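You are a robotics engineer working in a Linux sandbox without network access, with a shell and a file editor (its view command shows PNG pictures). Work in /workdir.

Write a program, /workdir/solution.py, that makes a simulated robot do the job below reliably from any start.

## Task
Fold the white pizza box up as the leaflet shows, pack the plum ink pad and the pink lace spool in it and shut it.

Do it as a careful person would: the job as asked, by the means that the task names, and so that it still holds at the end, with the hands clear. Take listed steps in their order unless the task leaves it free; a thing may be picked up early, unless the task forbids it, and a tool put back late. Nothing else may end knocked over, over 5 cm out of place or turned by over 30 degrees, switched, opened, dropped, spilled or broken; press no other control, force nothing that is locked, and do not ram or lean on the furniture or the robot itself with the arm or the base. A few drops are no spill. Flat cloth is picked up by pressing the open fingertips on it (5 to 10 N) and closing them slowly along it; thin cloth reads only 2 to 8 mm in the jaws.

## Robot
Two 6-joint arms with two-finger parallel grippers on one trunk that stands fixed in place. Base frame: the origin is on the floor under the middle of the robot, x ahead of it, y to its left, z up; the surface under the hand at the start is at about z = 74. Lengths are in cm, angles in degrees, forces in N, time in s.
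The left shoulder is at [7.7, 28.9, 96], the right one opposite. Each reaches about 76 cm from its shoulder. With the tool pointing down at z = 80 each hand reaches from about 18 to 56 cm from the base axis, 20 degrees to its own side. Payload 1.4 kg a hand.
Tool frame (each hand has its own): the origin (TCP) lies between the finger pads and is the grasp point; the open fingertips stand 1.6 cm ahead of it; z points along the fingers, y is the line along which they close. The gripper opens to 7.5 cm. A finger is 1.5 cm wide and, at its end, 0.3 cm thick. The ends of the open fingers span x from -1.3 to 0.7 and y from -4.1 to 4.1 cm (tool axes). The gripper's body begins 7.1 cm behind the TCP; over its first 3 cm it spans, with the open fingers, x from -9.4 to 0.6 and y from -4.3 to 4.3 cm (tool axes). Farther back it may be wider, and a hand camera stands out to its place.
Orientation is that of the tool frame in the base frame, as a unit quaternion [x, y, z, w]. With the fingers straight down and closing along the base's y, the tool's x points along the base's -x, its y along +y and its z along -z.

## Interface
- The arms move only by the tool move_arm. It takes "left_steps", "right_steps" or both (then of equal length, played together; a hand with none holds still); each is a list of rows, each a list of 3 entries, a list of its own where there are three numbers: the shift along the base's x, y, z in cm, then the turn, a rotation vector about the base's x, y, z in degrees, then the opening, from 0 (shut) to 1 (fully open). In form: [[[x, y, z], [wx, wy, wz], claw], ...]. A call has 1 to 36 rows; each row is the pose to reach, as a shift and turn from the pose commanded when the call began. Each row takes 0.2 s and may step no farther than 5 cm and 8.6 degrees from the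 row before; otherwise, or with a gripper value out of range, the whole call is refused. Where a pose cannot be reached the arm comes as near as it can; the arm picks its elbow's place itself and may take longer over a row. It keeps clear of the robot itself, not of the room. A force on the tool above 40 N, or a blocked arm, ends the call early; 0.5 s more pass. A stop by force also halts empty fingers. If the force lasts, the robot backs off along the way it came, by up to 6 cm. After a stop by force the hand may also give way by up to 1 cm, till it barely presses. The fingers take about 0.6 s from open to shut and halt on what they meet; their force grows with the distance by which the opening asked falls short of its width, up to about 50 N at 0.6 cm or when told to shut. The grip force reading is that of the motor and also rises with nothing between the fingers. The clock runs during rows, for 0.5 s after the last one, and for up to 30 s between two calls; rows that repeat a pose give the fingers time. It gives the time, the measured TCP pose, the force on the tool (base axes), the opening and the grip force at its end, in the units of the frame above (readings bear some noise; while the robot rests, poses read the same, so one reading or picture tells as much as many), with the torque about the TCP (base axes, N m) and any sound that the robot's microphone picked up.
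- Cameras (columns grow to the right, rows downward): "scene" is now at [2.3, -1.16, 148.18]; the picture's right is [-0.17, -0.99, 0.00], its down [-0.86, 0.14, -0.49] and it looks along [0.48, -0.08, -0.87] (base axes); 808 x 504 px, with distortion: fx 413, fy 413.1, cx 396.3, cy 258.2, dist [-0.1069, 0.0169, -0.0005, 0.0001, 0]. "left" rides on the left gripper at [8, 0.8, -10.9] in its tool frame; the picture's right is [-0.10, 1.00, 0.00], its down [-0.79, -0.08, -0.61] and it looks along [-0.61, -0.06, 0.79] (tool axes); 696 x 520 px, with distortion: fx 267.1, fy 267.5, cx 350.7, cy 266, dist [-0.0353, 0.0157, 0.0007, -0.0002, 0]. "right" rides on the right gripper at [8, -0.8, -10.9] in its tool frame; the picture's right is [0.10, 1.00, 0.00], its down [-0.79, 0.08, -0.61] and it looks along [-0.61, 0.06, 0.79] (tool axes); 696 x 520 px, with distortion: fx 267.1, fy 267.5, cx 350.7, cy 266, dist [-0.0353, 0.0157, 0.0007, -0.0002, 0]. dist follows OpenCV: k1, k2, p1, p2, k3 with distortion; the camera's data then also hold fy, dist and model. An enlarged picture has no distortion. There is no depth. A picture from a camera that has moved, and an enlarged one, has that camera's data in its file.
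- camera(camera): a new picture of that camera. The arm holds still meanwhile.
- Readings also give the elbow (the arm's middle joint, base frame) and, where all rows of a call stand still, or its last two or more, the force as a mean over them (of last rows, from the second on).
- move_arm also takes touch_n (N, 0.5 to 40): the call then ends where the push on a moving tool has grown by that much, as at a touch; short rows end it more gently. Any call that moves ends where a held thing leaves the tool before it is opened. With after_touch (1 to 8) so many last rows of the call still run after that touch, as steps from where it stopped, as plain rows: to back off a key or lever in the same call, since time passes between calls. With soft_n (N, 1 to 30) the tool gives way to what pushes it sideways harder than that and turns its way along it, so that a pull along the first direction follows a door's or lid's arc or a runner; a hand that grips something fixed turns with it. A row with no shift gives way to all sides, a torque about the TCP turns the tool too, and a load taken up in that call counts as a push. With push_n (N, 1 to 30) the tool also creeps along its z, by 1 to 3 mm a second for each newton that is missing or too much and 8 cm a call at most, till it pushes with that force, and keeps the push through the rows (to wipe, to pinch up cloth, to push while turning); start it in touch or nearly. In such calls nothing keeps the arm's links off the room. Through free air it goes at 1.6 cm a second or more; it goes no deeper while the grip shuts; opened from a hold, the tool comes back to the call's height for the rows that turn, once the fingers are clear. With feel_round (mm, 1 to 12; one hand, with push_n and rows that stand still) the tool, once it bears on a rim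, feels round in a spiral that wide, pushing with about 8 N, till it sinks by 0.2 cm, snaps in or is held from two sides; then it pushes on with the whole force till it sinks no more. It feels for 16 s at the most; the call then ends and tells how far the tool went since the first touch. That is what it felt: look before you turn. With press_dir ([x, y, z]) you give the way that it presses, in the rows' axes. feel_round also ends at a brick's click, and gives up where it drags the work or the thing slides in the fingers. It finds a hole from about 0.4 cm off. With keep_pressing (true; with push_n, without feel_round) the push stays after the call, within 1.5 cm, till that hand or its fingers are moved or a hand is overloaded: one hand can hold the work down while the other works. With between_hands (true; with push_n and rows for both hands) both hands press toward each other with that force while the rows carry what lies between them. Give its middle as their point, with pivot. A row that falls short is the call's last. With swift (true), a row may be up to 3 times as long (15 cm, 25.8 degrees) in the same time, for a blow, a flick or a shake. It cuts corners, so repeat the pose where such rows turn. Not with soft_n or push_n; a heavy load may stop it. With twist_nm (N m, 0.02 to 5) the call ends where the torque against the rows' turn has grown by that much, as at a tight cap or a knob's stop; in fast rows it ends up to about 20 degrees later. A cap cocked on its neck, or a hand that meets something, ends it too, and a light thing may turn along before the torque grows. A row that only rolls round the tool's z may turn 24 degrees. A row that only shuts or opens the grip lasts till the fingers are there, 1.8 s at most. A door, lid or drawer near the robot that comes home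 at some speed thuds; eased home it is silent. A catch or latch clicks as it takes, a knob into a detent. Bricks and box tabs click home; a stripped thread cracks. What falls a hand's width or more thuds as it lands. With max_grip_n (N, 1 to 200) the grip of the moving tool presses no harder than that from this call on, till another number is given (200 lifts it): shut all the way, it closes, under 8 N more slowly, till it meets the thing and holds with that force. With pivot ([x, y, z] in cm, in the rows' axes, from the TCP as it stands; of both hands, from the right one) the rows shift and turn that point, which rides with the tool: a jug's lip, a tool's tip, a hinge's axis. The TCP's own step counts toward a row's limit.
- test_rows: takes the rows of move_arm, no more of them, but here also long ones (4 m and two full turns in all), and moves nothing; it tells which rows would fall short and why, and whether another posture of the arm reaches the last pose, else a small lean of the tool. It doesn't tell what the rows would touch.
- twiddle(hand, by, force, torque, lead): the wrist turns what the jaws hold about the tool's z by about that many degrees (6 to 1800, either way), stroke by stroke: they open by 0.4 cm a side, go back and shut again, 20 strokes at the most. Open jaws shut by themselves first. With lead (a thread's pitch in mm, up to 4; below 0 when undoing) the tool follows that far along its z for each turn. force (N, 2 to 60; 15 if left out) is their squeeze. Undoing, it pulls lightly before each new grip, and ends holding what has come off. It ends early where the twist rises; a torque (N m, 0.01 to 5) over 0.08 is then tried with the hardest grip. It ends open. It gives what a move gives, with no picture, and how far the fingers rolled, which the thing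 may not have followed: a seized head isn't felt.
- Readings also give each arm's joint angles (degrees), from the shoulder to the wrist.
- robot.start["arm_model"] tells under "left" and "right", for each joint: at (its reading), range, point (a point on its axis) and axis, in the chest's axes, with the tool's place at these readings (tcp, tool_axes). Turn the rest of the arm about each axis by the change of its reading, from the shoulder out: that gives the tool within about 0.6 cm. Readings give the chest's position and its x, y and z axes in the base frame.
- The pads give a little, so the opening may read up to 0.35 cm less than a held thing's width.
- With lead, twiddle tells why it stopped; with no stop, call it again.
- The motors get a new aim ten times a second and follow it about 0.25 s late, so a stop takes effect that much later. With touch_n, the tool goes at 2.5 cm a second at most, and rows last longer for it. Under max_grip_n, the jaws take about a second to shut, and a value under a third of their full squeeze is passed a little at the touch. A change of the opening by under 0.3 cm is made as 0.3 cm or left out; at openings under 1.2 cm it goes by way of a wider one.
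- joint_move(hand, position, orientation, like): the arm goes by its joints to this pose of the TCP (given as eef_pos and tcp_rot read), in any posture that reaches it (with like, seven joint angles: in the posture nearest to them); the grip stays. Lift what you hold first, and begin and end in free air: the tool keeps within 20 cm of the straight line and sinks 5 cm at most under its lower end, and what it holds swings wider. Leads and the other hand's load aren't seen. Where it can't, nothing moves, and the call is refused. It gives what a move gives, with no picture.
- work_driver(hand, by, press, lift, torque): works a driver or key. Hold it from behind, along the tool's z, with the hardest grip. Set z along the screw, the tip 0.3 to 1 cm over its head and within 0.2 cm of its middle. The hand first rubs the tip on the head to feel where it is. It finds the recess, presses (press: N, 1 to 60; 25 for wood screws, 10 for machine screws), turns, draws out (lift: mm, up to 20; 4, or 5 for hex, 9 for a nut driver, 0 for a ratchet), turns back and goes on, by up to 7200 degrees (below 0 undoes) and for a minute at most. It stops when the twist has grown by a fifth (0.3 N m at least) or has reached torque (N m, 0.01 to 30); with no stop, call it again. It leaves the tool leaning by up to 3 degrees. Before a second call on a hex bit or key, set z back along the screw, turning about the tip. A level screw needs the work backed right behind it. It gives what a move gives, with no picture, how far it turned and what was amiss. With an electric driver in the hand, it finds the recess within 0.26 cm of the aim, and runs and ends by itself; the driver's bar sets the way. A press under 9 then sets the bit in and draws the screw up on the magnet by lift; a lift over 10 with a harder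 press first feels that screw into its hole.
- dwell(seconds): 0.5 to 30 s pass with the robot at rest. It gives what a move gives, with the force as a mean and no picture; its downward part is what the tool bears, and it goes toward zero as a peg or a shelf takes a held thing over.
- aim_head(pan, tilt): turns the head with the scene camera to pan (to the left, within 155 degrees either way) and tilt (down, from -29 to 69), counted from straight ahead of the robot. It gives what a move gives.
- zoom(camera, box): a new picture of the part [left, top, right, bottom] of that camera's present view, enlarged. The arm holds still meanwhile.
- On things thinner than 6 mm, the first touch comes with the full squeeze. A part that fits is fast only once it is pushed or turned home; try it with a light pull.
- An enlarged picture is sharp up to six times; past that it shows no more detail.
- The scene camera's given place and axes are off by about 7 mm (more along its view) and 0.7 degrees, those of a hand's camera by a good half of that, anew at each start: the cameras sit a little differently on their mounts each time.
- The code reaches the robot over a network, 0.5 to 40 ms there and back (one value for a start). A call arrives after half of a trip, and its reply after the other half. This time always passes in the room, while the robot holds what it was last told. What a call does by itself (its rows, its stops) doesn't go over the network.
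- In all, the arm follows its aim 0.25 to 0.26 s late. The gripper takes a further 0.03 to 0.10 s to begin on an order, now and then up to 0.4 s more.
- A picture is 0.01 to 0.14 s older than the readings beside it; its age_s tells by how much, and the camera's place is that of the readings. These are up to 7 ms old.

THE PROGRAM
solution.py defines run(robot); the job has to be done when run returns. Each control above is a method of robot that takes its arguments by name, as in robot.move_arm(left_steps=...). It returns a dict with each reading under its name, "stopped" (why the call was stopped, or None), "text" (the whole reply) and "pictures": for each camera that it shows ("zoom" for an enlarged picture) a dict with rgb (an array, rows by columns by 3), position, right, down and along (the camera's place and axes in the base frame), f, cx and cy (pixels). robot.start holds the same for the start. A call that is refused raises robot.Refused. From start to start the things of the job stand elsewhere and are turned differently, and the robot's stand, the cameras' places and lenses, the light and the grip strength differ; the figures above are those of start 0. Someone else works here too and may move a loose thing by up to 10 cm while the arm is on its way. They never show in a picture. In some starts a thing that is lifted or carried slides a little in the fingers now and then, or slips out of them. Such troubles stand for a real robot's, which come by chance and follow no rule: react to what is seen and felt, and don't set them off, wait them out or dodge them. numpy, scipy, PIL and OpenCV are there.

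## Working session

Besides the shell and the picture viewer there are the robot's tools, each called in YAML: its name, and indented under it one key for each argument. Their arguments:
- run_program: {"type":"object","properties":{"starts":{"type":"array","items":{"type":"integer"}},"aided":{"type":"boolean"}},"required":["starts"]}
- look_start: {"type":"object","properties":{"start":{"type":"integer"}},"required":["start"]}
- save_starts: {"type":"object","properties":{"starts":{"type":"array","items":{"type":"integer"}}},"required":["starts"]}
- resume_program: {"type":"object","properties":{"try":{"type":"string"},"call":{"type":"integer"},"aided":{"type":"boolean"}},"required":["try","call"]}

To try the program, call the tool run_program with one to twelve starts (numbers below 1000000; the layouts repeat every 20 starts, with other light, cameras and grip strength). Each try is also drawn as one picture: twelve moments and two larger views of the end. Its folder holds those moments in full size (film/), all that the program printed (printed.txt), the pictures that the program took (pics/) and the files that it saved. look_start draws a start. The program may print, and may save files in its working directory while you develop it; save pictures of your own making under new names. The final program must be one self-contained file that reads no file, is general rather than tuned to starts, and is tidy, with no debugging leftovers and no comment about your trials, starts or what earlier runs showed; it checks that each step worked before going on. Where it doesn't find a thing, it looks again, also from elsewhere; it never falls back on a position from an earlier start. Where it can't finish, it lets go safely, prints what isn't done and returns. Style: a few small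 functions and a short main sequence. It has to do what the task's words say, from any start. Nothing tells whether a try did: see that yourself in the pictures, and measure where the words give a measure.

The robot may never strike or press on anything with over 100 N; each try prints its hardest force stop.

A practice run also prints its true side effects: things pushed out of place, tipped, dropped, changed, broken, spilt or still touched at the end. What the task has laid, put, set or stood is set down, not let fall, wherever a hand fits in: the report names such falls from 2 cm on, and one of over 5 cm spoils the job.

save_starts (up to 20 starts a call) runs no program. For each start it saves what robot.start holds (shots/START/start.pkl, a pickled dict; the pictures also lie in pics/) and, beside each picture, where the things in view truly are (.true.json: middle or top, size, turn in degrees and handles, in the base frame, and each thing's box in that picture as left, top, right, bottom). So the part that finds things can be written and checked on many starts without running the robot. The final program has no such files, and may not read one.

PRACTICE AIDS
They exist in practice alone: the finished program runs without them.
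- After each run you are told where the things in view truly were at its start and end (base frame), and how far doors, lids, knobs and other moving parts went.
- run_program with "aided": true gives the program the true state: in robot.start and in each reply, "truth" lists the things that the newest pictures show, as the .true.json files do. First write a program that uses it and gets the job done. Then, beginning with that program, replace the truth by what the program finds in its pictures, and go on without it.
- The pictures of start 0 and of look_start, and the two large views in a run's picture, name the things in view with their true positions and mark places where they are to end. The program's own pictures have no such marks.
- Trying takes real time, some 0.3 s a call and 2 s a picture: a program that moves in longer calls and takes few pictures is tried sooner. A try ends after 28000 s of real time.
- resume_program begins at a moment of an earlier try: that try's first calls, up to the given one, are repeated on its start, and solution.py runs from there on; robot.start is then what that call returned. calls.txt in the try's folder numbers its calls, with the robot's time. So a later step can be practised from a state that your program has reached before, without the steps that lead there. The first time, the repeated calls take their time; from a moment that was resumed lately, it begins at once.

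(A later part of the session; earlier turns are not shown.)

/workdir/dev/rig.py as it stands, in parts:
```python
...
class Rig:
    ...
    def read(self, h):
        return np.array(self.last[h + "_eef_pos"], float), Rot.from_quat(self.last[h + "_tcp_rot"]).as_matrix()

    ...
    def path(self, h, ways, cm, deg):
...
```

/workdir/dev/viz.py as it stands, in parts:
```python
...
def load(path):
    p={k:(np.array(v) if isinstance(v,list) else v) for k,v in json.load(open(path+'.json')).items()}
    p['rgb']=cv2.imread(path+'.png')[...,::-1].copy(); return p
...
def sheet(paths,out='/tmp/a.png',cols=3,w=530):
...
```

```bash
cd /workdir; cat dev/boxm.py; cat dev/kin.py; cat dev/cal.py; cat dev/mk.py; cat dev/chk.py; cat dev/viz.py; cat dev/e22.py
```

```text
def mirrored(half):
    return half + [(-u, v) for u, v in half[::-1]]

def blank():
    """Panels of the flat blank: name -> (parent, point on the crease, crease axis, outline)."""
    U, V = np.array([1.0, 0, 0]), np.array([0, 1.0, 0])
    parts = {
        "base": (None, (0, 0), U, mirrored([(8.65, -7.9), (8.65, 7.9)])),
        "front": ("base", (0, 7.9), U, mirrored([(8.75, 7.9), (8.75, 12.72)])),
        "top": ("front", (0, 12.72), U, mirrored([(8.38, 12.72), (8.35, 13.4)])),
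        "inner": ("top", (0, 13.4), U, mirrored([(8.35, 13.4), (8.08, 17.95), (6.5, 17.95), (6.3, 18.25), (3.2, 18.25), (3.0, 17.95)])),
        "back": ("base", (0, -7.9), -U, mirrored([(8.65, -12.7), (8.65, -7.9)])),
        "lid": ("back", (0, -12.7), -U, mirrored([(8.22, -27.47), (8.22, -12.7)])),
        "flap": ("lid", (0, -27.5), -U, mirrored([(6.55, -31.38), (7.7, -27.5)])),
    }
    for s, tag in ((1, "far"), (-1, "near")):
        def side(points):
            return [(s * u, v) for u, v in points][::s]
        parts[tag] = ("base", (s * 8.65, 0), -s * V, side([(8.65, -7.58), (13.45, -7.58), (13.45, 7.58), (8.65, 7.58)]))
        parts[tag + " front ear"] = (tag, (0, 7.58), U, side([(8.95, 7.58), (13.25, 7.58), (13.25, 11.6), (12.3, 13.53), (8.95, 13.53)]))
        parts[tag + " back ear"] = (tag, (0, -7.58), -U, side([(8.95, -13.03), (12.27, -13.03), (13.25, -11.1), (13.25, -7.58), (8.95, -7.58)]))
        parts[tag + " wing"] = ("lid", (s * 8.2, 0), -s * V, side([(8.22, -26.62), (12.15, -25.2), (12.15, -17.6), (11.0, -15.4), (9.8, -14.0), (8.9, -13.4), (8.22, -13.3)]))
    return parts

PANELS = blank()
HALF_CARD = 0.14

def placed(angles):
    """Rotation and shift of each panel in the box frame, for the given crease angles."""
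    out = {}
    for name, (parent, point, axis, _) in PANELS.items():
        if parent is None:
            out[name] = (np.eye(3), np.zeros(3))
            continue
        R, p = rot(axis, angles.get(name, 0.0)), np.array([*point, 0.0])
        Rp, tp = out[parent]
        out[name] = (Rp @ R, Rp @ (p - R @ p) + tp)
    return out
import numpy as np
from scipy.spatial.transform import Rotation as Rot
DOWN = np.diag([-1.0, 1.0, -1.0])
SIGN = {"left": 1, "right": -1}
LIMITS = np.array([[-148, 173], [-88, 118], [2, 175], [-88, 88], [2, 178], [-118, 118]], float)
WRIST_TO_TCP = np.array([4.4, 0.0, 16.63])

def rot(axis, deg):
    axis = np.eye(3)["xyz".index(axis)] if isinstance(axis, str) else np.asarray(axis, float)
    return Rot.from_rotvec(axis / np.linalg.norm(axis) * np.radians(deg)).as_matrix()

def unit(v):
    return np.asarray(v, float) / np.linalg.norm(v)

def frame(z, y):
    z = unit(z); y = unit(np.asarray(y, float) - np.dot(y, z) * z)
    return np.column_stack([np.cross(y, z), y, z])

def links(hand, q):
    s = SIGN[hand]
    Rb = rot("z", -s * q[0])
    sh = np.array([6, 30 * s, 96.0]) + Rb @ [2, 0, 0]
    el = sh + Rb @ rot("y", q[1]) @ [0, 0, 26.4]
    wr = el + Rb @ rot("y", q[1] + q[2] - 90) @ [24.5, 0, 6.0]
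    Rp = Rb @ rot("y", q[1] + q[2] + q[3] - 180)
    w = wr + Rp @ [0, 0, -7.4]
    R = Rp @ rot("x", s * (q[4] - 90)) @ rot("z", s * q[5]) @ DOWN
    return sh, el, wr, w, w + R @ WRIST_TO_TCP, R

def ik(hand, p, R):
    s = SIGN[hand]
    w = np.asarray(p, float) - R @ WRIST_TO_TCP - [6, 30 * s, 96]
    psi = np.degrees(np.arctan2(w[1], w[0]))
    pitch, a, b = Rot.from_matrix(rot("z", -psi) @ R @ DOWN).as_euler("YXZ", degrees=True)
    r = np.hypot(w[0], w[1]) - 2 + 7.4 * np.sin(np.radians(pitch))
    z = w[2] + 7.4 * np.cos(np.radians(pitch))
    l1, l2, d = 26.4, np.hypot(24.5, 6), np.hypot(r, z)
    if not abs(l1 - l2) + 1 < d < l1 + l2 - 0.3:
        return None
    q2 = np.degrees(np.arctan2(r, z) - np.arccos((l1**2 + d**2 - l2**2) / (2 * l1 * d)))
    q3 = 180 - np.degrees(np.arccos((l1**2 + l2**2 - d**2) / (2 * l1 * l2))) + np.degrees(np.arctan2(6, 24.5))
    return np.array([-s * psi, q2, q3, pitch + 180 - q2 - q3, 90 + s * a, s * b])

def margin(hand, p, R):
    q = ik(hand, p, R)
    return -99.0 if q is None else float(np.minimum(q - LIMITS[:, 0], LIMITS[:, 1] - q).min())
import cv2
from scipy.ndimage import map_coordinates
from scipy.optimize import least_squares
TIP = np.array([0.62, 0.0, 1.52])

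def turn(vector):
    return Rot.from_rotvec(np.array(vector, float), degrees=True).as_matrix()

def turn_of(R):
    return Rot.from_matrix(R).as_rotvec(degrees=True)

class Camera:
    def __init__(self, picture):
        self.rgb = picture["rgb"]
        self.p = np.array(picture["position"], float)
        self.R = Rot.from_matrix(np.column_stack([picture[k] for k in ("right", "down", "along")])).as_matrix()
        self.f = np.array([picture["f"], picture.get("fy", picture["f"])], float)
        self.c = np.array([picture["cx"], picture["cy"]], float)
        self.dist = np.array(picture.get("dist", np.zeros(5)), float)

    def at(self, p, R):
        other = Camera.__new__(Camera)
        other.__dict__.update(self.__dict__, p=p, R=R)
        return other

    def nudged(self, x, centre):
        R = turn(x[3:])
        return self.at(centre + R @ (self.p - centre) + x[:3], R @ self.R)

    def pixels(self, points):
        d = (np.atleast_2d(points) - self.p) @ self.R
        xy = d[:, :2] / np.maximum(d[:, 2:], 1e-3)
        r2 = np.minimum((xy**2).sum(1, keepdims=True), 4.0)
        k1, k2, p1, p2 = self.dist[:4]
        skew = 2 * xy[:, :1] * xy[:, 1:] * [p1, p2] + (r2 + 2 * xy**2) * [p2, p1]
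        return self.c + self.f * (xy * (1 + k1 * r2 + k2 * r2**2) + skew)

    def rays(self, pixels):
        K = np.array([[self.f[0], 0, self.c[0]], [0, self.f[1], self.c[1]], [0, 0, 1]])
        xy = cv2.undistortPoints(np.array(pixels, float).reshape(-1, 1, 2), K, self.dist).reshape(-1, 2)
        return np.column_stack([xy, np.ones(len(xy))]) @ self.R.T

    def on_level(self, pixels, z):
        d = self.rays(pixels)
        return self.p + d * ((z - self.p[2]) / d[:, 2:])

def sample(image, pixels):
    return map_coordinates(image, [pixels[..., 1], pixels[..., 0]], order=1, cval=np.nan)

def flat_outline():
    polygons = [np.array(panel[3], np.float32) for panel in PANELS.values()]
    points, normals = [], []
    for polygon in polygons:
        for a, b in zip(polygon, np.roll(polygon, -1, 0)):
            count = int(np.linalg.norm(b - a) / 0.5)
            n = unit([(b - a)[1], (a - b)[0]])
            for t in (np.arange(count) + 0.5) / max(count, 1):
                x = a + (b - a) * t
                if count > 1 and all(cv2.pointPolygonTest(other, tuple(map(float, x + n * d)), False) < 0 for other in polygons for d in (0.15, 0.5, 0.9)):
                    points.append([*x, HALF_CARD])
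                    normals.append([*n, 0])
    return np.array(points), np.array(normals)

OUTLINE, OUTWARD = flat_outline()

def fit_flat(cam, centre, box, ranges, cm, deg):
    """Moves the camera about centre till the flat blank's outline lies on the picture's edges."""
    X, N = OUTLINE @ box[1].T + box[0], OUTWARD @ box[1].T
    image = cv2.GaussianBlur(cam.rgb.astype(np.float32), (0, 0), 0.8)
    blue, whiteness = image[..., 2], 900 * image[..., 2] / (image.sum(2) + 1)
    dark = cv2.dilate((image.max(2) < 0.3 * np.percentile(image, 90)).astype(np.float32), np.ones((5, 5)))
    x, prior = np.zeros(6), np.repeat([1 / cm, 1 / deg], 3)
    for reach in ranges:
        now = cam.nudged(x, centre)
        at = now.pixels(X)
        along = now.pixels(X + 0.05 * np.cross([0, 0, 1], N)) - at
        n = along[:, ::-1] * [1, -1] / (np.linalg.norm(along, axis=1, keepdims=True) + 1e-9)
        n *= np.sign(((now.pixels(X + 0.05 * N) - at) * n).sum(1))[:, None]
        line = at[:, None] + n[:, None] * np.arange(-reach, reach + 0.1, 0.25)[None, :, None]
        source, gap = (whiteness, 2) if reach > 4 else (blue, 1)
        step = np.nan_to_num(sample(source, line - gap * n[:, None]) - sample(source, line + gap * n[:, None]))
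        step[sample(dark, line) > 0] = 0
        ok = (step.max(1) > 10) & ((X - now.p) @ now.R[:, 2] > 0.45 * np.linalg.norm(X - now.p, axis=1))
        found = line[np.arange(len(X)), step.argmax(1)][ok]
        miss = lambda y: ((cam.nudged(y, centre).pixels(X[ok]) - found) * n[ok]).sum(1)
        scale = max(0.5, reach / 4)
        for _ in range(4):
            r = miss(x)
            J = np.column_stack([(miss(x + 1e-3 * e) - r) / 1e-3 for e in np.eye(6)])
            w = 1 / (1 + (r / scale) ** 2) / (4 * scale) ** 2
            info = J.T @ (J * w[:, None])
            x = x - np.linalg.solve(info + np.diag(prior**2), J.T @ (w * r) + prior**2 * x)
    return cam.nudged(x, centre), info, int((abs(miss(x)) < 1).sum())

class ArmModel:
    """Where the tool and its camera truly are, for a pose as the motors read it."""
    MEAN = np.r_[np.zeros(11), 0.25, 0.55, 0.9, -0.5, np.zeros(6)]
    SPREAD = np.r_[2.0, 2.0, 2.0, 0.7, 1.2, 2.0, 2.0, 2.0, 4.0, 3.0, 3.0, 0.15, 0.2, 0.2, 0.3, 0.35, 0.35, 0.35, 0.4, 0.4, 0.4]

    def __init__(self, hand):
        self.hand, self.x = hand, self.MEAN.copy()

    def bent(self, q, x):
        wrist = -np.sin(np.radians(q[1] + q[2] + q[3] - 180))
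        elbow = 0.7 * np.cos(np.radians(q[1] + q[2] - 104)) + 0.3 * wrist
        sag = x[11:15] * [np.sin(np.radians(q[1])) + elbow, elbow, wrist, np.sin(np.radians(q[4] - 90))]
        p, R = links(self.hand, q + x[5:11] + np.r_[0, sag, 0])[4:]
        foot, lean = np.array([6, 30 * SIGN[self.hand], 92.0]), turn([x[3], x[4], 0])
        return foot + x[:3] + lean @ (p - foot), lean @ R

    def true(self, p, R):
        return self.bent(ik(self.hand, p, R), self.x)

    def order(self, p, R):
        """The pose to command so that the tool truly gets to p, R."""
        aim_p, aim_R = np.array(p, float), R
        for _ in range(4):
            got_p, got_R = self.true(aim_p, aim_R)
            aim_p, aim_R = aim_p + p - got_p, R @ got_R.T @ aim_R
        return aim_p, aim_R

    def mounted(self, cam, read, tool, x):
        p, R = read[1].T @ (cam.p - read[0]) + x[15:18], turn(x[18:]) @ read[1].T @ cam.R
        return cam.at(tool[0] + tool[1] @ p, tool[1] @ R)

    def camera(self, cam, read):
        return self.mounted(cam, read, self.true(*read), self.x)

    def learn(self, tips, views):
        def residuals(z):
            x = self.MEAN + z * self.SPREAD
            out = [z]
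            for cam, read, corners, pixels in tips:
                out.append((self.mounted(cam, read, (np.zeros(3), np.eye(3)), x).pixels(corners) - pixels).ravel() / 0.5)
            for cam, read, q, seen, centre, root in views:
                now = self.mounted(cam, read, self.bent(q, x), x)
                R = now.R @ seen.R.T
                out.append(root @ np.r_[now.p - centre - R @ (seen.p - centre), turn_of(R)])
            return np.concatenate(out)
        result = least_squares(residuals, (self.x - self.MEAN) / self.SPREAD, loss="soft_l1", f_scale=2.5, max_nfev=6)
        self.x = self.MEAN + result.x * self.SPREAD
        return result.fun

def finger_corners(cam, read, width):
    """The two fingertips' corners in the tool frame and in the hand camera's picture."""
    corners = TIP + np.outer([-1, 1], [0, width / 2 + 0.12, 0])
    pixels = []
    for x, y in (cam.pixels(read[0] + corners @ read[1].T) - 20).astype(int):
        grey = cv2.resize(cam.rgb[y:y + 48, x:x + 40].astype(np.float32).mean(2), None, fx=6, fy=6, interpolation=cv2.INTER_CUBIC)
        _, labels = cv2.connectedComponents((grey < (np.percentile(grey, 3) + np.median(grey[:40])) / 2).astype(np.uint8))
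        rows, columns = np.nonzero(labels == np.bincount(labels[-1], minlength=2)[1:].argmax() + 1)
        pixels.append([x + (columns[rows < rows.min() + 15].mean() + 0.5) / 6 - 0.5, y + rows.min() / 6 - 0.5])
    return corners, np.array(pixels)

def view_of_blank(model, cam, read, box, ranges, cm, deg):
    centre = model.true(*read)[0]
    seen, info, hits = fit_flat(model.camera(cam, read), centre, box, ranges, cm, deg)
    spread = np.linalg.inv(info + 1e-3 * np.eye(6)) + np.diag(np.repeat([0.08, 0.12], 3) ** 2)
    return (cam, read, ik(model.hand, *read), seen, centre, np.linalg.cholesky(np.linalg.inv(spread)).T), hits
#!/usr/bin/env python3
"""mk.py exp.py [run tag]: build a test solution, optionally with the saved state of an earlier run; dry run prints tight clearances"""
import sys,pickle,base64,os
D='/workdir/dev/'
src=''.join(open(D+f).read()+'\n' for f in ['wd.py','kin.py','boxm.py','cal.py','rig.py','steps.py'])
state='STATE=None\n'
if len(sys.argv)>2:
    st=pickle.load(open(f'/workdir/runs/{sys.argv[2]}/states.pkl','rb'))[sys.argv[3]]
    state=f'import pickle,base64\nSTATE=pickle.loads(base64.b64decode({base64.b64encode(pickle.dumps(st))!r}))\n'; print('resume call',st['calls'])
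src+=state+open(D+sys.argv[1]).read()
open('/workdir/solution.py','w').write(src)
import signal; signal.alarm(110)
import io,contextlib,traceback; os.chdir('/tmp')
G={}; exec(compile(src,'/workdir/solution.py','exec'),G); exec(open(D+'chk.py').read(),G)
import numpy as np
class Fake:
    def __init__(s):
        s.start=pickle.load(open('/workdir/shots/17/start.pkl','rb')); s.start['pictures']['zoom']=s.start['pictures']['scene']; s.r=dict(s.start); s.rows=0; s.notes=[]
        s.aim=dict(G['STATE']['aim']) if G['STATE'] else {h:(np.array(s.r[h+'_eef_pos']),G['Rot'].from_quat(s.r[h+'_tcp_rot']).as_matrix()) for h in('left','right')}
        for h in s.aim: s.r[h+'_eef_pos']=s.start[h+'_eef_pos']=s.aim[h][0]; s.r[h+'_tcp_rot']=s.start[h+'_tcp_rot']=G['Rot'].from_matrix(s.aim[h][1]).as_quat()
    def move_arm(s,**k):
        fr=sys._getframe(); 
        while 'self' not in fr.f_locals or type(fr.f_locals['self']).__name__!='Rig': fr=fr.f_back
        g=fr.f_locals['self']
        where='<'.join(f'{f.name}:{f.lineno}' for f in traceback.extract_stack()[::-1] if f.filename.endswith('solution.py') and f.name not in('call','move','go'))
        n=max(len(k.get(h+'_steps',[])) for h in s.aim); s.rows+=n; start=dict(s.aim); worst={}
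        def note(key,v,lim,extra=''):
            if v<lim and v<worst.get(key,(99,))[0]: worst[key]=(round(float(v),1),extra)
        for i in range(n):
            for h in s.aim:
                if h+'_steps' in k:
                    d,w,c=k[h+'_steps'][i]; p,R=start[h][0]+d,G['turn'](w)@start[h][1]; s.aim[h]=(p,R)
                    s.r[h+'_eef_pos']=p; s.r[h+'_tcp_rot']=G['Rot'].from_matrix(R).as_quat(); s.r[h+'_width']=7.5*c
                    note(h[0]+'joint',G['margin'](h,p,R),8,np.round(G['ik'](h,p,R)).tolist()); note(h[0]+'body',G['body_gap'](h,p,R),2)
                    if i%3==0 or i==n-1:
                        C=G['hand_cloud'](c); tp,tR=g.model[h].true(p,R); X=(tp+C[:,:3]@tR.T-g.box[0])@g.box[1]
                        note(h[0]+'table',X[C[:,3]>0,2].min()+.14,.8)
                        d,name,j=G['box_gap'](X[C[:,3]>0],getattr(g,'expect',{})); note(h[0]+'box',d,1.0,name+'/%d'%C[C[:,3]>0][j,3])
            note('arms',G['arm_gap'](s.aim['left'],s.aim['right']),2)
        if worst: s.notes.append(f'{where} {worst}')
        return dict(s.r)
    def __getattr__(s,n): return lambda **k: dict(s.r)
import collections
G["Rig"].truth=lambda s: collections.defaultdict(lambda:{"now":float(os.environ.get('ANG',20))})
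G["Rig"].angle=lambda s,n: getattr(s,"expect",{}).get(n,float(os.environ.get("ANG",15)))
f=Fake()
try:
    with contextlib.redirect_stdout(io.StringIO()): G['run'](f)
    print('dry ok, rows',f.rows)
finally: print('\n'.join(f.notes[:25]))
"""Offline clearances (dry run only)."""
COLL = np.load('/workdir/dev/coll.npy'); BODY = np.load('/workdir/dev/body.npz'); BS, BP = BODY['s'], BODY['plate']
def _frames(h, p, R):
    q = ik(h, p, R); L = links(h, q); Rb = rot('z', -SIGN[h] * q[0])
    return [(L[3], R), (L[3], Rb @ rot('y', q[1] + q[2] + q[3] - 180)), (L[2], Rb @ rot('y', q[1] + q[2] - 90))]
def _pts(S, F): return np.array([F[int(s[0])][0] + F[int(s[0])][1] @ s[1:4] for s in S])
def arm_gap(L, Rr):
    A, B = _pts(COLL, _frames('left', *L)), _pts(COLL, _frames('right', *Rr))
    return (np.linalg.norm(A[:, None] - B[None], axis=2) - COLL[:, 4][:, None] - COLL[:, 4][None]).min()
def body_gap(h, p, R):
    F = _frames(h, p, R); F[0] = (p, R); P = _pts(BS, F); dx, dz = P[:, 0] - BP[0], P[:, 2] - BP[1]
    return (np.hypot(np.maximum(dx, 0), np.maximum(dz, 0)) + np.minimum(np.maximum(dx, dz), 0) - BS[:, 4]).min()
def hand_cloud(claw):
    """points of the hand other than the last 2 cm of the fingers, tool frame; with labels"""
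    out = []
    for s in (1, -1):
        for z in (-.5, -1.5, -2.5, -3.5, -4.5):
            for x in np.linspace(.5, np.interp(z, (-5, -3.5, 1.5), (-9.4, -6.5, -1.1)), 5):
                for t in (0, np.interp(z, (-4.5, 1.5), (2.5, .25))): out.append((x, s * (claw * 3.75 + t), z, 0))
    for x in np.linspace(-9.4, .6, 8):
        for y in np.linspace(-4.3, 4.3, 7):
            for z in (-5.3, -8): out.append((x, y, z, 1))
    for d in np.ndindex(3, 3, 3): out.append((8.4 + (d[0] - 1) * 1.7, (d[1] - 1) * 2.2, -11.5 + (d[2] - 1) * 1.7, 2))
    for z in (-10, -13, -16, -19):
        for a in range(0, 360, 45): out.append((-4.4 + 3.6 * np.cos(np.radians(a)), 3.6 * np.sin(np.radians(a)), z, 3))
    return np.array(out)
def box_gap(X, angles):
    """distance of box-frame points to the nearest panel"""
    best = (99, '', 0)
    for name, (R, t) in placed(angles).items():
        Y = (X - t) @ R; poly = np.array(PANELS[name][3]); a, b = poly, np.roll(poly, -1, 0); e = b - a
        d = Y[:, None, :2] - a; k = np.clip((d * e).sum(2) / (e * e).sum(1), 0, 1)
        side = np.linalg.norm(d - k[..., None] * e, axis=2).min(1)
        inside = (((a[:, 1] > Y[:, 1:2]) != (b[:, 1] > Y[:, 1:2])) & (Y[:, :1] < a[:, 0] + (Y[:, 1:2] - a[:, 1]) * e[:, 0] / (e[:, 1] + 1e-12))).sum(1) % 2 == 1
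        dist = np.hypot(np.where(inside, 0, side), Y[:, 2]) - .14
        if dist.min() < best[0]: best = (dist.min(), name, dist.argmin())
    return best
import json,cv2,numpy as np,pickle,sys
sys.path.insert(0,'/workdir/dev')
from kin import *
np.set_printoptions(precision=2,suppress=True,linewidth=200)
def load(path):
    p={k:(np.array(v) if isinstance(v,list) else v) for k,v in json.load(open(path+'.json')).items()}
    p['rgb']=cv2.imread(path+'.png')[...,::-1].copy(); return p
def project(p, X):
    d = np.atleast_2d(X) - p['position']
    x, y = d @ p['right'] / (d @ p['along']), d @ p['down'] / (d @ p['along'])
    if 'dist' in p:
        r2 = x*x+y*y; k = 1+p['dist'][0]*r2+p['dist'][1]*r2*r2; x, y = x*k, y*k
    return np.c_[p['cx']+p['f']*x, p['cy']+p.get('fy',p['f'])*y]
def sheet(paths,out='/tmp/a.png',cols=3,w=530):
    ims=[cv2.imread(p) if isinstance(p,str) else p[...,::-1] for p in paths]
    ims=[cv2.resize(i,(w,int(w*i.shape[0]/i.shape[1])),interpolation=cv2.INTER_AREA) for i in ims]
    h=max(i.shape[0] for i in ims); rows=(len(ims)+cols-1)//cols
    S=np.zeros((rows*h,cols*w,3),np.uint8)
    for k,i in enumerate(ims):
        S[k//cols*h:k//cols*h+i.shape[0],k%cols*w:(k%cols+1)*w]=i
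        if isinstance(paths[k],str): cv2.putText(S,paths[k].split('/')[-1][:-4],(k%cols*w+3,k//cols*h+14),0,.45,(0,0,255),1)
    cv2.imwrite(out,S)
def run(robot):
    g = rig17(robot); g.expect = {"far": 80}
    g.held = {"right": (-4.5, -1.5, attitude(-90, 20, 10))}
    go(g, "left", [g.way((8, 8, 10), attitude(90, 30))]); unhold(g, "right"); park(g, "left"); g.track()
    hold(g, "right", 0, -4, N=6); R = g.held["right"][2]; g.show("light", ["right"])
    go(g, "right", [g.way((3.5, -4, .2), R, force=(1.8, 0, -6))], cm=.6); g.show("dragged", ["right"]); g.held["right"] = (3.5, -4, R); unhold(g, "right"); g.show("off", [])
    g.box = (g.box[0] + [3.5, 0, 0], g.box[1]); g.track()
    hold(g, "right", 3.5, -1.5, N=24, push=(-3, 0), tilt=-10); g.show("held", ["right"]); g.mark("held")
    for N in (13, 15):
        g.track(); flick(g, -1, N)
        if g.angle("near") > 6: break
    else: return
    g.track(); push_side(g, -1, g.angle("near"), 140, 10); g.expect["near"] = 84
    go(g, "left", [g.way((-8, 8, 10), attitude(90, 30))]); unhold(g, "right"); park(g, "left"); park(g, "right"); g.snap(half=130); g.mark("sides"); g.track()
    for h, t, tag in (("left", 1, "F"), ("right", -1, "B")):
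        hold(g, OTHER[h], 0, -11 * t, N=12); g.track()
        for s, name in ((1, "f"), (-1, "n")):
            push_ear(g, h, s, t, g.angle(name + tag + "e") - 5, 142, side=g.angle("far" if s > 0 else "near"))
        park(g, h); unhold(g, OTHER[h]); park(g, OTHER[h]); g.mark("ears" + tag); g.track()
    g.snap(half=130); g.snap("left"); g.snap("right")
```

View /workdir/start0/pics/000_scene.png

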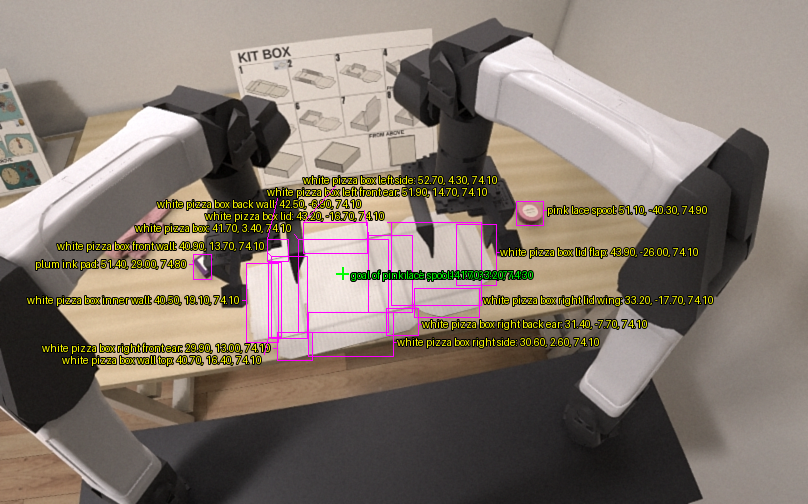

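```bash
cd /workdir; ls runs/002_start17/pics runs/003_start17/pics | head -50; ls runs/030_start17 runs/030_start17/pics; cat runs/030_start17/printed.txt | cut -c1-260; cat shots/17/pics/000_scene.true.json | python3 -c "
import json,sys
d=json.load(sys.stdin)
t=d['things'] if isinstance(d,dict) else d
for x in t: print(x)
" | cut -c1-420
```

```text
runs/002_start17/pics:
000_left.json
000_left.png
000_right.json
000_right.png
000_scene.json
000_scene.png
003_scene.json
003_scene.png
004_zoom.json
004_zoom.png
005_zoom.json
005_zoom.png
006_zoom.json
006_zoom.png
007_zoom.json
007_zoom.png
008_zoom.json
008_zoom.png
010_scene.json
010_scene.png
011_zoom.json
011_zoom.png

runs/003_start17/pics:
000_left.json
000_left.png
000_right.json
000_right.png
000_scene.json
000_scene.png
003_scene.json
003_scene.png
005_zoom.json
005_zoom.png
008_zoom.json
008_zoom.png
010_zoom.json
010_zoom.png
013_zoom.json
013_zoom.png
017_left.json
017_left.png
018_scene.json
018_scene.png
020_left.json
020_left.png
021_scene.json
021_scene.png
023_left.json
runs/030_start17:
calls.txt
film
film.png
log.pkl
pics
printed.txt
solution.py
states.pkl

runs/030_start17/pics:
077_scene.json
077_scene.png
078_zoom.json
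078_zoom.png
114_zoom.json
114_zoom.png
115_left.json
115_left.png
116_right.json
116_right.png
light#31 R[0.04 -4.2 0.22] e[0.6 0.7 0.8] F[0 2 14] w0.0 g44 box[0. 0. -0.] -2 t0 far=80 fFe=-1 fBe=-1
dragged#32 R[1.61 -4.33 0.23] e[-2.3 0.2 0.7] F[-5 0 16] w0.0 g44 box[1.1 -0.1 -0. ] -2 t0 far=79 fFe=-1 fBe=-1
off#34 box[1.7 -0. -0. ] -2 t0 far=79 fFe=-1 fBe=-1
held#36 R[2.71 -2.09 -0.84] e[1.5 2.3 2.5] F[7 3 37] w0.0 g44 box[0. 0. -0.] -2 t0 far=79 fFe=-1 fBe=-1
MARK held 36
pre#39 L[-12.47 2.27 -0. ] e[-6.2 1.9 -3.8] F[-18 6 19] w6.1 g8 box[0. 0. -0.] -2 t0 far=79 fFe=-1 fBe=-1
N=13 lifted#40 L[-7.97 2.78 3.8 ] e[-0.2 -0. -0.1] F[0 0 0] w6.0 g0 box[0. 0. -0.] -2 t0 far=79 near=5 fFe=-1 fBe=-1
rest#41 box[0. 0. -0.] -2 t0 far=79 near=5 fFe=-1 fBe=-1
pre#44 L[-12.29 2.38 0. ] e[-7. 2.1 -4.6] F[-21 7 15] w6.2 g8 box[0. 0. -0.] -2 t0 far=79 near=4 fFe=-1 fBe=-1
N=15 lifted#45 L[-10.53 2.84 3.35] e[-3. -0.3 -1.1] F[-7 -1 1] w6.1 g2 box[0. 0. -0.] -2 t0 far=79 near=61 fFe=-1 fBe=-1
rest#46 box[0. 0. -0.] -2 t0 far=79 near=30 fFe=-1 fBe=-1
STOPPED None ["left hand out of reach, approached as far as the arm can: row 4 (row 4: the arm would meet the robot's body; short by 0.6 cm and 0.0 degrees)"]
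over 140#48 L[-5.22 2.49 2.76] e[0.1 -0.1 0.1] F[-1 0 2] w7.5 g0 box[0. 0. -0.] -2 t0 far=79 near=30 fFe=-1 fBe=-1
dwelt#49 box[0. 0. -0.] -2 t0 far=79 near=30 fFe=-1 fBe=-1
rest#50 box[0. 0. -0.] -2 t0 far=79 near=30 fFe=-1 fBe=-1
MARK sides 57
ear 142#61 L[6.83 5.24 4.44] e[-0. 0.1 0.2] F[-5 2 2] w0.0 g44 box[0. 0. -0.] -2 t0 far=80 near=30 fFe=1 fBe=-1 top=1 inner=1
rest#63 box[0. 0. -0.] -2 t0 far=80 near=30 fFe=1 fBe=-1 top=1 inner=1
ear 142#65 L[-11.05 5.75 3.55] e[-0.2 0. 0. ] F[-2 1 1] w0.0 g45 box[0. 0. -0.] -2 t0 far=80 near=30 nFe=1 fBe=-1 top=1 inner=1
rest#67 box[0. 0. -0.] -2 t0 far=80 near=30 nFe=1 fBe=-1 top=1 inner=1
MARK earsF 71
ear 142#75 R[6.59 -5.27 4.28] e[-0.2 -0.2 -0. ] F[-6 -6 1] w0.0 g44 box[0. 0. 0.1] -2 t0 far=71 near=30 fFe=1 nFe=1 fBe=140 front=0 top=1 inner=1 back=-1
rest#77 box[0. 0. 0.1] -2 t0 far=71 near=30 fFe=1 nFe=1 fBe=82 top=1 inner=1
ear 142#79 R[-10.92 -5.73 3.55] e[-0.1 -0.1 -0. ] F[-2 -3 1] w0.0 g44 box[0. 0. 0.1] -2 t0 far=71 near=30 fFe=1 nFe=1 fBe=82 nBe=0 top=1 inner=1
rest#81 box[0. 0. 0.1] -2 t0 far=71 near=30 fFe=1 nFe=1 fBe=82 nBe=0 top=1 inner=1
MARK earsB 85
{'name': 'white pizza box', 'centre': [36.2, 5.1, 74.1], 'size': [17.3, 15.8, 0.3], 'yaw': 178.0, 'tilt': 0, 'foot_top_z': [74.0, 74.3], 'box': [326, 230, 423, 325]}
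{'name': 'plum ink pad', 'centre': [47.3, 34.3, 74.8], 'size': [7.0, 5.0, 1.7], 'yaw': -69.0, 'tilt': 0, 'foot_top_z': [74.0, 75.7], 'box': [208, 203, 249, 233]}
{'name': 'white pizza box inside', 'top': [36.2, 4.9, 74.3], 'size': [14.6, 12.1], 'yaw': 178.0}
{'name': 'pink lace spool', 'centre': [47.8, -30.7, 74.9], 'size': [5.4, 5.4, 1.8], 'yaw': -83.0, 'tilt': 0, 'foot_top_z': [74.0, 75.8], 'box': [552, 209, 583, 239]}
{'name': 'white pizza box wall top', 'centre': [36.7, 18.2, 74.1], 'moves': 'turns', 'axis': [1.0, -0.04, 0.0], 'pivot': [36.7, 17.8, 74.1], 'now': -0.0, 'shut_open': [90.0, 0.0], 'box': [295, 229, 314, 315]}
{'name': 'white pizza box front wall', 'centre': [36.6, 15.4, 74.1], 'moves': 'turns', 'axis': [1.0, -0.04, 0.0], 'pivot': [36.5, 13.0, 74.1], 'now': -0.0, 'shut_open': [90.0, 0.0], 'box': [298, 228, 339, 319]}
{'name': 'white pizza box inner wall', 'centre': [36.8, 20.9, 74.1], 'handles': [[36.8, 22.4, 74.1]], 'moves': 'turns', 'axis': [1.0, -0.04, 0.0], 'pivot': [36.7, 18.5, 74.1], 'now': 0.0, 'shut_open': [90.0, 0.0], 'box': [270, 229, 310, 314]}
{'name': 'white pizza box lid', 'centre': [35.5, -15.0, 74.1], 'moves': 'turns', 'axis': [-1.0, 0.04, 0.0], 'pivot': [35.7, -7.6, 74.1], 'now': 0.0, 'shut_open': [90.0, 0.0], 'box': [446, 240, 534, 331]}
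{'name': 'white pizza box back wall', 'centre': [35.8, -5.2, 74.1], 'moves': 'turns', 'axis': [-1.0, 0.04, 0.0], 'pivot': [35.9, -2.8, 74.1], 'now': -0.0, 'shut_open': [90.0, 0.0], 'box': [419, 236, 449, 326]}
{'name': 'white pizza box right lid wing', 'centre': [25.4, -14.9, 74.1], 'handles': [[24.0, -16.0, 74.1]], 'moves': 'turns', 'axis': [0.04, 1.0, 0.0], 'pivot': [27.3, -14.7, 74.1], 'now': 0.0, 'shut_open': [90.0, 0.0], 'box': [450, 323, 529, 352]}
{'name': 'white pizza box right back ear', 'centre': [24.8, -4.8, 74.1], 'handles': [[25.1, -6.8, 74.1]], 'moves': 'turns', 'axis': [-1.0, 0.04, 0.0], 'pivot': [24.8, -2.1, 74.1], 'now': 0.0, 'shut_open': [90.0, 0.0], 'box': [415, 326, 449, 352]}
{'name': 'white pizza box right front ear', 'centre': [25.5, 16.0, 74.1], 'handles': [[26.0, 18.3, 74.1]], 'moves': 'turns', 'axis': [1.0, -0.04, 0.0], 'pivot': [25.4, 13.1, 74.1], 'now': -0.0, 'shut_open': [90.0, 0.0], 'box': [290, 316, 328, 344]}
{'name': 'white pizza box left front ear', 'centre': [47.6, 15.2, 74.1], 'handles': [[46.7, 17.5, 74.1]], 'moves': 'turns', 'axis': [1.0, -0.04, 0.0], 'pivot': [47.6, 12.3, 74.1], 'now': -0.0, 'shut_open': [90.0, 0.0], 'box': [310, 209, 343, 229]}
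{'name': 'white pizza box lid flap', 'centre': [35.1, -24.3, 74.1], 'handles': [[35.1, -25.6, 74.1]], 'moves': 'turns', 'axis': [-1.0, 0.04, 0.0], 'pivot': [35.2, -22.4, 74.1], 'now': 0.0, 'shut_open': [90.0, 0.0], 'box': [528, 247, 555, 326]}
{'name': 'white pizza box left lid wing', 'centre': [45.5, -15.7, 74.1], 'handles': [[46.8, -16.8, 74.1]], 'moves': 'turns', 'axis': [-0.04, -1.0, 0.0], 'pivot': [43.6, -15.3, 74.1], 'now': 0.0, 'shut_open': [90.0, 0.0], 'box': [452, 223, 514, 243]}
{'name': 'white pizza box left back ear', 'centre': [46.9, -5.6, 74.1], 'handles': [[45.8, -7.6, 74.1]], 'moves': 'turns', 'axis': [-1.0, 0.04, 0.0], 'pivot': [47.0, -2.9, 74.1], 'now': 0.0, 'shut_open': [90.0, 0.0], 'box': [421, 214, 451, 237]}
```

```bash
cd /workdir; python3 -c "
import sys; sys.path.insert(0,'dev')
from viz import *
sheet(['runs/002_start17/pics/%03d_zoom.png'%i for i in (4,5,6,7)],cols=2,w=800)
"
```

```text
(no output)
```

View /tmp/a.png

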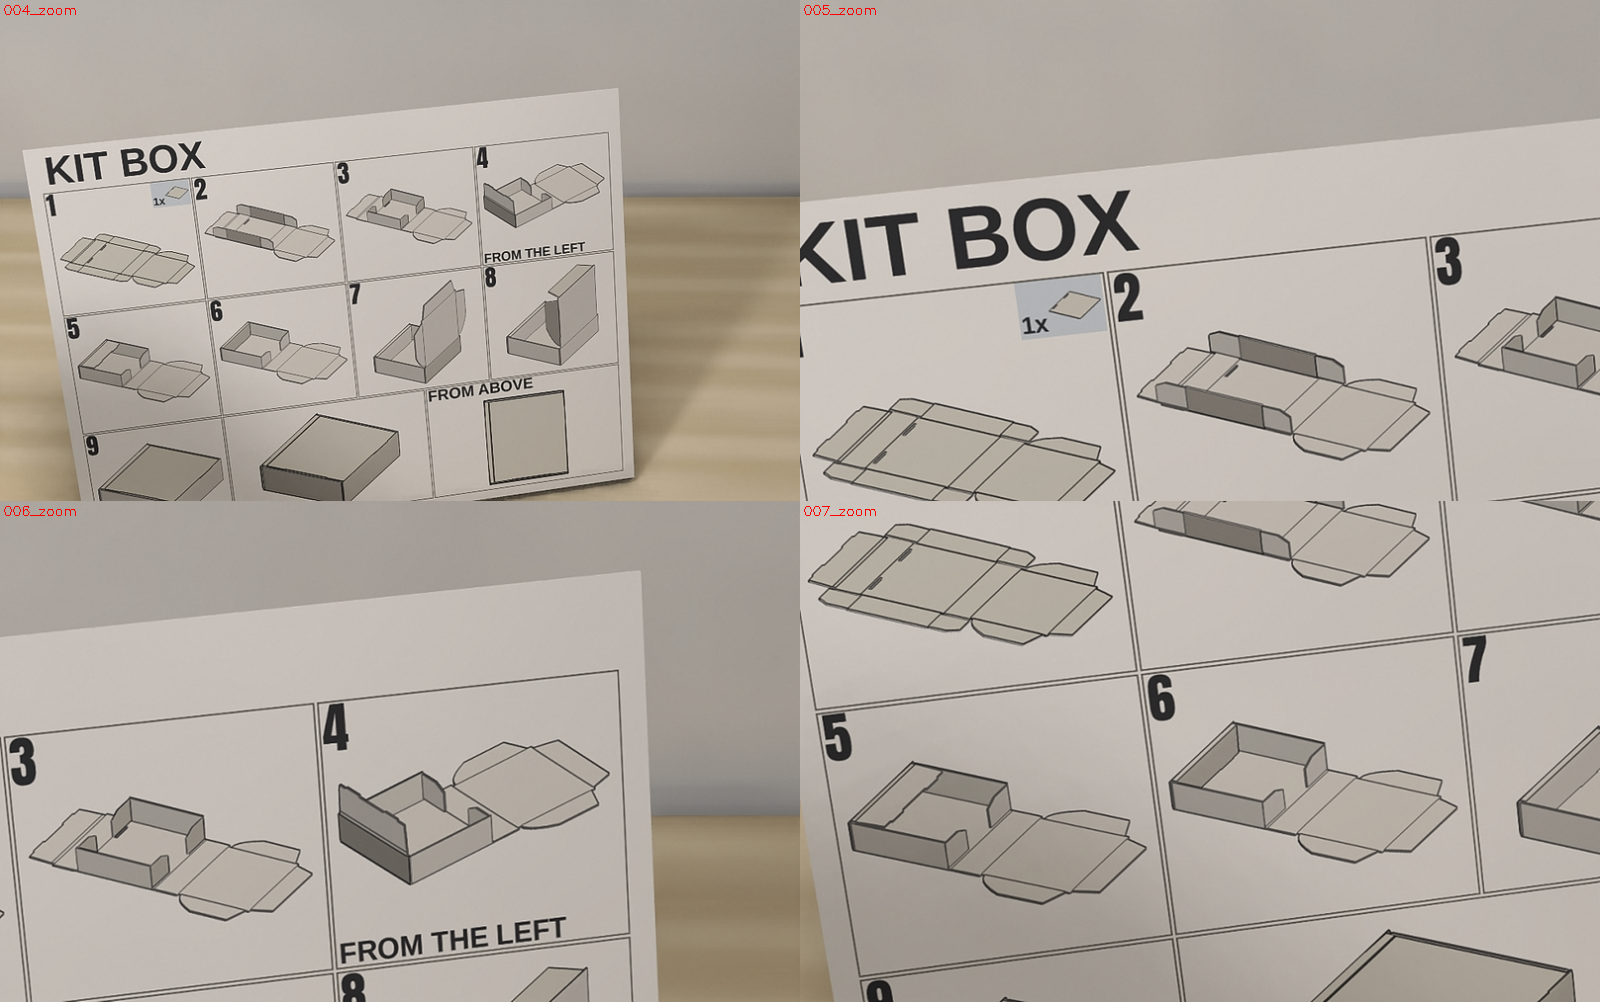

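```bash
cd /workdir; nproc; cat dev/wd.py; cat > dev/fmap.py <<'EOF'
#!/usr/bin/env python3
"""fmap.py 'code using g' : joint / body / arm-arm margins of a step over box places (nominal arm model)"""
import sys,pickle,os,io,contextlib,numpy as np
from multiprocessing import Pool
D='/workdir/dev/'
src=''.join(open(D+f).read()+'\n' for f in ['kin.py','boxm.py','cal.py','rig.py','steps.py','chk.py'])
G={'STATE':None}; exec(src,G)
START=pickle.load(open('/workdir/shots/17/start.pkl','rb'))
def one(a):
    code,x,y,yaw=a
    class R: start=START
    g=G['Rig'](R); g.box=(np.array([x,y,74.14]),G['rot']('z',yaw)); w=dict(j=99,b=99,a=99)
    for h in('left','right'): g.aim[h]=g.way((0,30*G['SIGN'][h],16),G['attitude'](90*G['SIGN'][h],25))[:2]
    g.swing=lambda h,way:[way]
    def move(left=None,right=None,**k):
        for h,ws in(('left',left),('right',right)):
            for way in ws or []:
                (p,Rm,c),=g.path(h,[way],999,999); g.aim[h]=(p,Rm)
                w['j']=min(w['j'],G['margin'](h,p,Rm)); w['b']=min(w['b'],G['body_gap'](h,p,Rm)); w['a']=min(w['a'],G['arm_gap'](g.aim['left'],g.aim['right']))
        return True
    g.move=move; g.show=lambda *a,**k:None; g.call=lambda *a,**k:None; g.angle=lambda n:20; g.track=lambda:None
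    try: exec(code,dict(G,g=g))
    except (TypeError,ValueError) as e: return '     ---    '
    return '%3.0f %4.1f %4.1f'%(min(w['j'],99),min(w['b'],9.9),min(w['a'],9.9))
if __name__=='__main__':
    xs=eval(os.environ.get('XS','range(33,48,2)')); ys=eval(os.environ.get('YS','(-6,0,6,12)')); yaw=float(os.environ.get('YAW',0))
    for code in sys.argv[1:]:
        print(code); print('      '+' | '.join('   x=%-8d'%x for x in xs))
        with Pool(os.cpu_count()) as P: r=P.map(one,[(code,x,y,yaw) for y in ys for x in xs])
        for i,y in enumerate(ys): print('y=%3d '%y+' | '.join(r[i*len(xs):(i+1)*len(xs)]))
EOF
timeout 500 python3 dev/fmap.py 'hold(g,"right",-4.5,-1.5,N=24,push=(3,0),tilt=10); flick(g,1,15)' 'hold(g,"right",-4.5,-1.5,N=24,push=(3,0),tilt=10); push_side(g,1,20,142)' 'hold(g,"right",3.5,-1.5,N=24,push=(-3,0),tilt=-10); flick(g,-1,15)' 'hold(g,"right",3.5,-1.5,N=24,push=(-3,0),tilt=-10); push_side(g,-1,25,142)'
```

```text
2
import resource
resource.setrlimit(resource.RLIMIT_CPU, (600, 600))
hold(g,"right",-4.5,-1.5,N=24,push=(3,0),tilt=10); flick(g,1,15)
         x=33       |    x=35       |    x=37       |    x=39       |    x=41       |    x=43       |    x=45       |    x=47      
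y= -6  35  4.2  3.3 |  31  6.1  3.2 |  26  8.0  3.0 |      ---     |      ---     |      ---     |      ---     |      ---    
y=  0  37  4.4  3.3 |  32  6.2  3.1 |  28  8.1  3.0 |  23  9.9  2.9 |  16  9.9  2.8 |      ---     |      ---     |      ---    
y=  6  35  4.5  3.1 |  31  6.4  3.0 |  27  8.3  2.9 |  22  9.9  2.8 |  17  9.9  2.7 |  10  9.9  2.7 |      ---     |      ---    
y= 12  31  4.7  2.7 |  28  6.6  2.9 |  24  8.5  2.9 |  19  9.9  2.8 |  15  9.9  2.8 |   9  9.9  2.7 |      ---     |      ---    
hold(g,"right",-4.5,-1.5,N=24,push=(3,0),tilt=10); push_side(g,1,20,142)
         x=33       |    x=35       |    x=37       |    x=39       |    x=41       |    x=43       |    x=45       |    x=47      
y= -6  35  4.2  5.9 |  39  6.1  5.8 |  34  8.0  5.6 |      ---     |      ---     |      ---     |      ---     |      ---    
y=  0  47  4.4  6.1 |  43  6.2  5.9 |  38  8.1  5.8 |  33  9.9  5.6 |  25  9.9  5.5 |      ---     |      ---     |      ---    
y=  6  46  4.5  6.1 |  43  6.4  6.0 |  38  8.3  5.8 |  33  9.9  5.7 |  28  9.9  5.6 |      ---     |      ---     |      ---    
y= 12  44  4.7  6.1 |  40  6.6  6.0 |  36  8.5  5.9 |  32  9.9  5.7 |  26  9.9  5.6 |  20  9.9  5.5 |      ---     |      ---    
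hold(g,"right",3.5,-1.5,N=24,push=(-3,0),tilt=-10); flick(g,-1,15)
         x=33       |    x=35       |    x=37       |    x=39       |    x=41       |    x=43       |    x=45       |    x=47      
y= -6  36  0.2  0.5 |  34  2.1 -0.1 |  30  4.1 -0.7 |  27  6.1 -1.2 |  23  8.1 -1.6 |  18  9.9 -1.4 |  11  9.9 -1.0 |      ---    
y=  0  30  0.2 -0.4 |  32  2.1 -1.0 |  28  4.1 -1.5 |  24  6.1 -1.4 |  18  8.1 -1.0 |  10  9.9 -0.9 |      ---     |      ---    
y=  6  19  0.1 -1.4 |  22  2.1 -1.1 |  22  4.1 -0.7 |  15  6.1 -0.6 |      ---     |      ---     |      ---     |      ---    
y= 12  10  0.1 -0.3 |      ---     |      ---     |      ---     |      ---     |      ---     |      ---     |      ---    
hold(g,"right",3.5,-1.5,N=24,push=(-3,0),tilt=-10); push_side(g,-1,25,142)
         x=33       |    x=35       |    x=37       |    x=39       |    x=41       |    x=43       |    x=45       |    x=47      
y= -6  36 -1.6  3.0 |  34  0.4  3.1 |  30  2.4  3.1 |  27  4.3  3.2 |  23  6.2  3.3 |  18  8.1  3.4 |  11  9.9  3.5 |      ---    
y=  0  28 -1.6  3.3 |  31  0.4  3.3 |  28  2.4  3.4 |  24  4.3  3.4 |  18  6.1  3.6 |  10  8.1  3.7 |      ---     |      ---    
y=  6  17 -1.6  3.6 |  21  0.4  3.7 |  22  2.4  3.7 |  15  4.2  3.8 |      ---     |      ---     |      ---     |      ---    
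y= 12   9 -1.6  3.9 |      ---     |      ---     |      ---     |      ---     |      ---     |      ---     |      ---    
```

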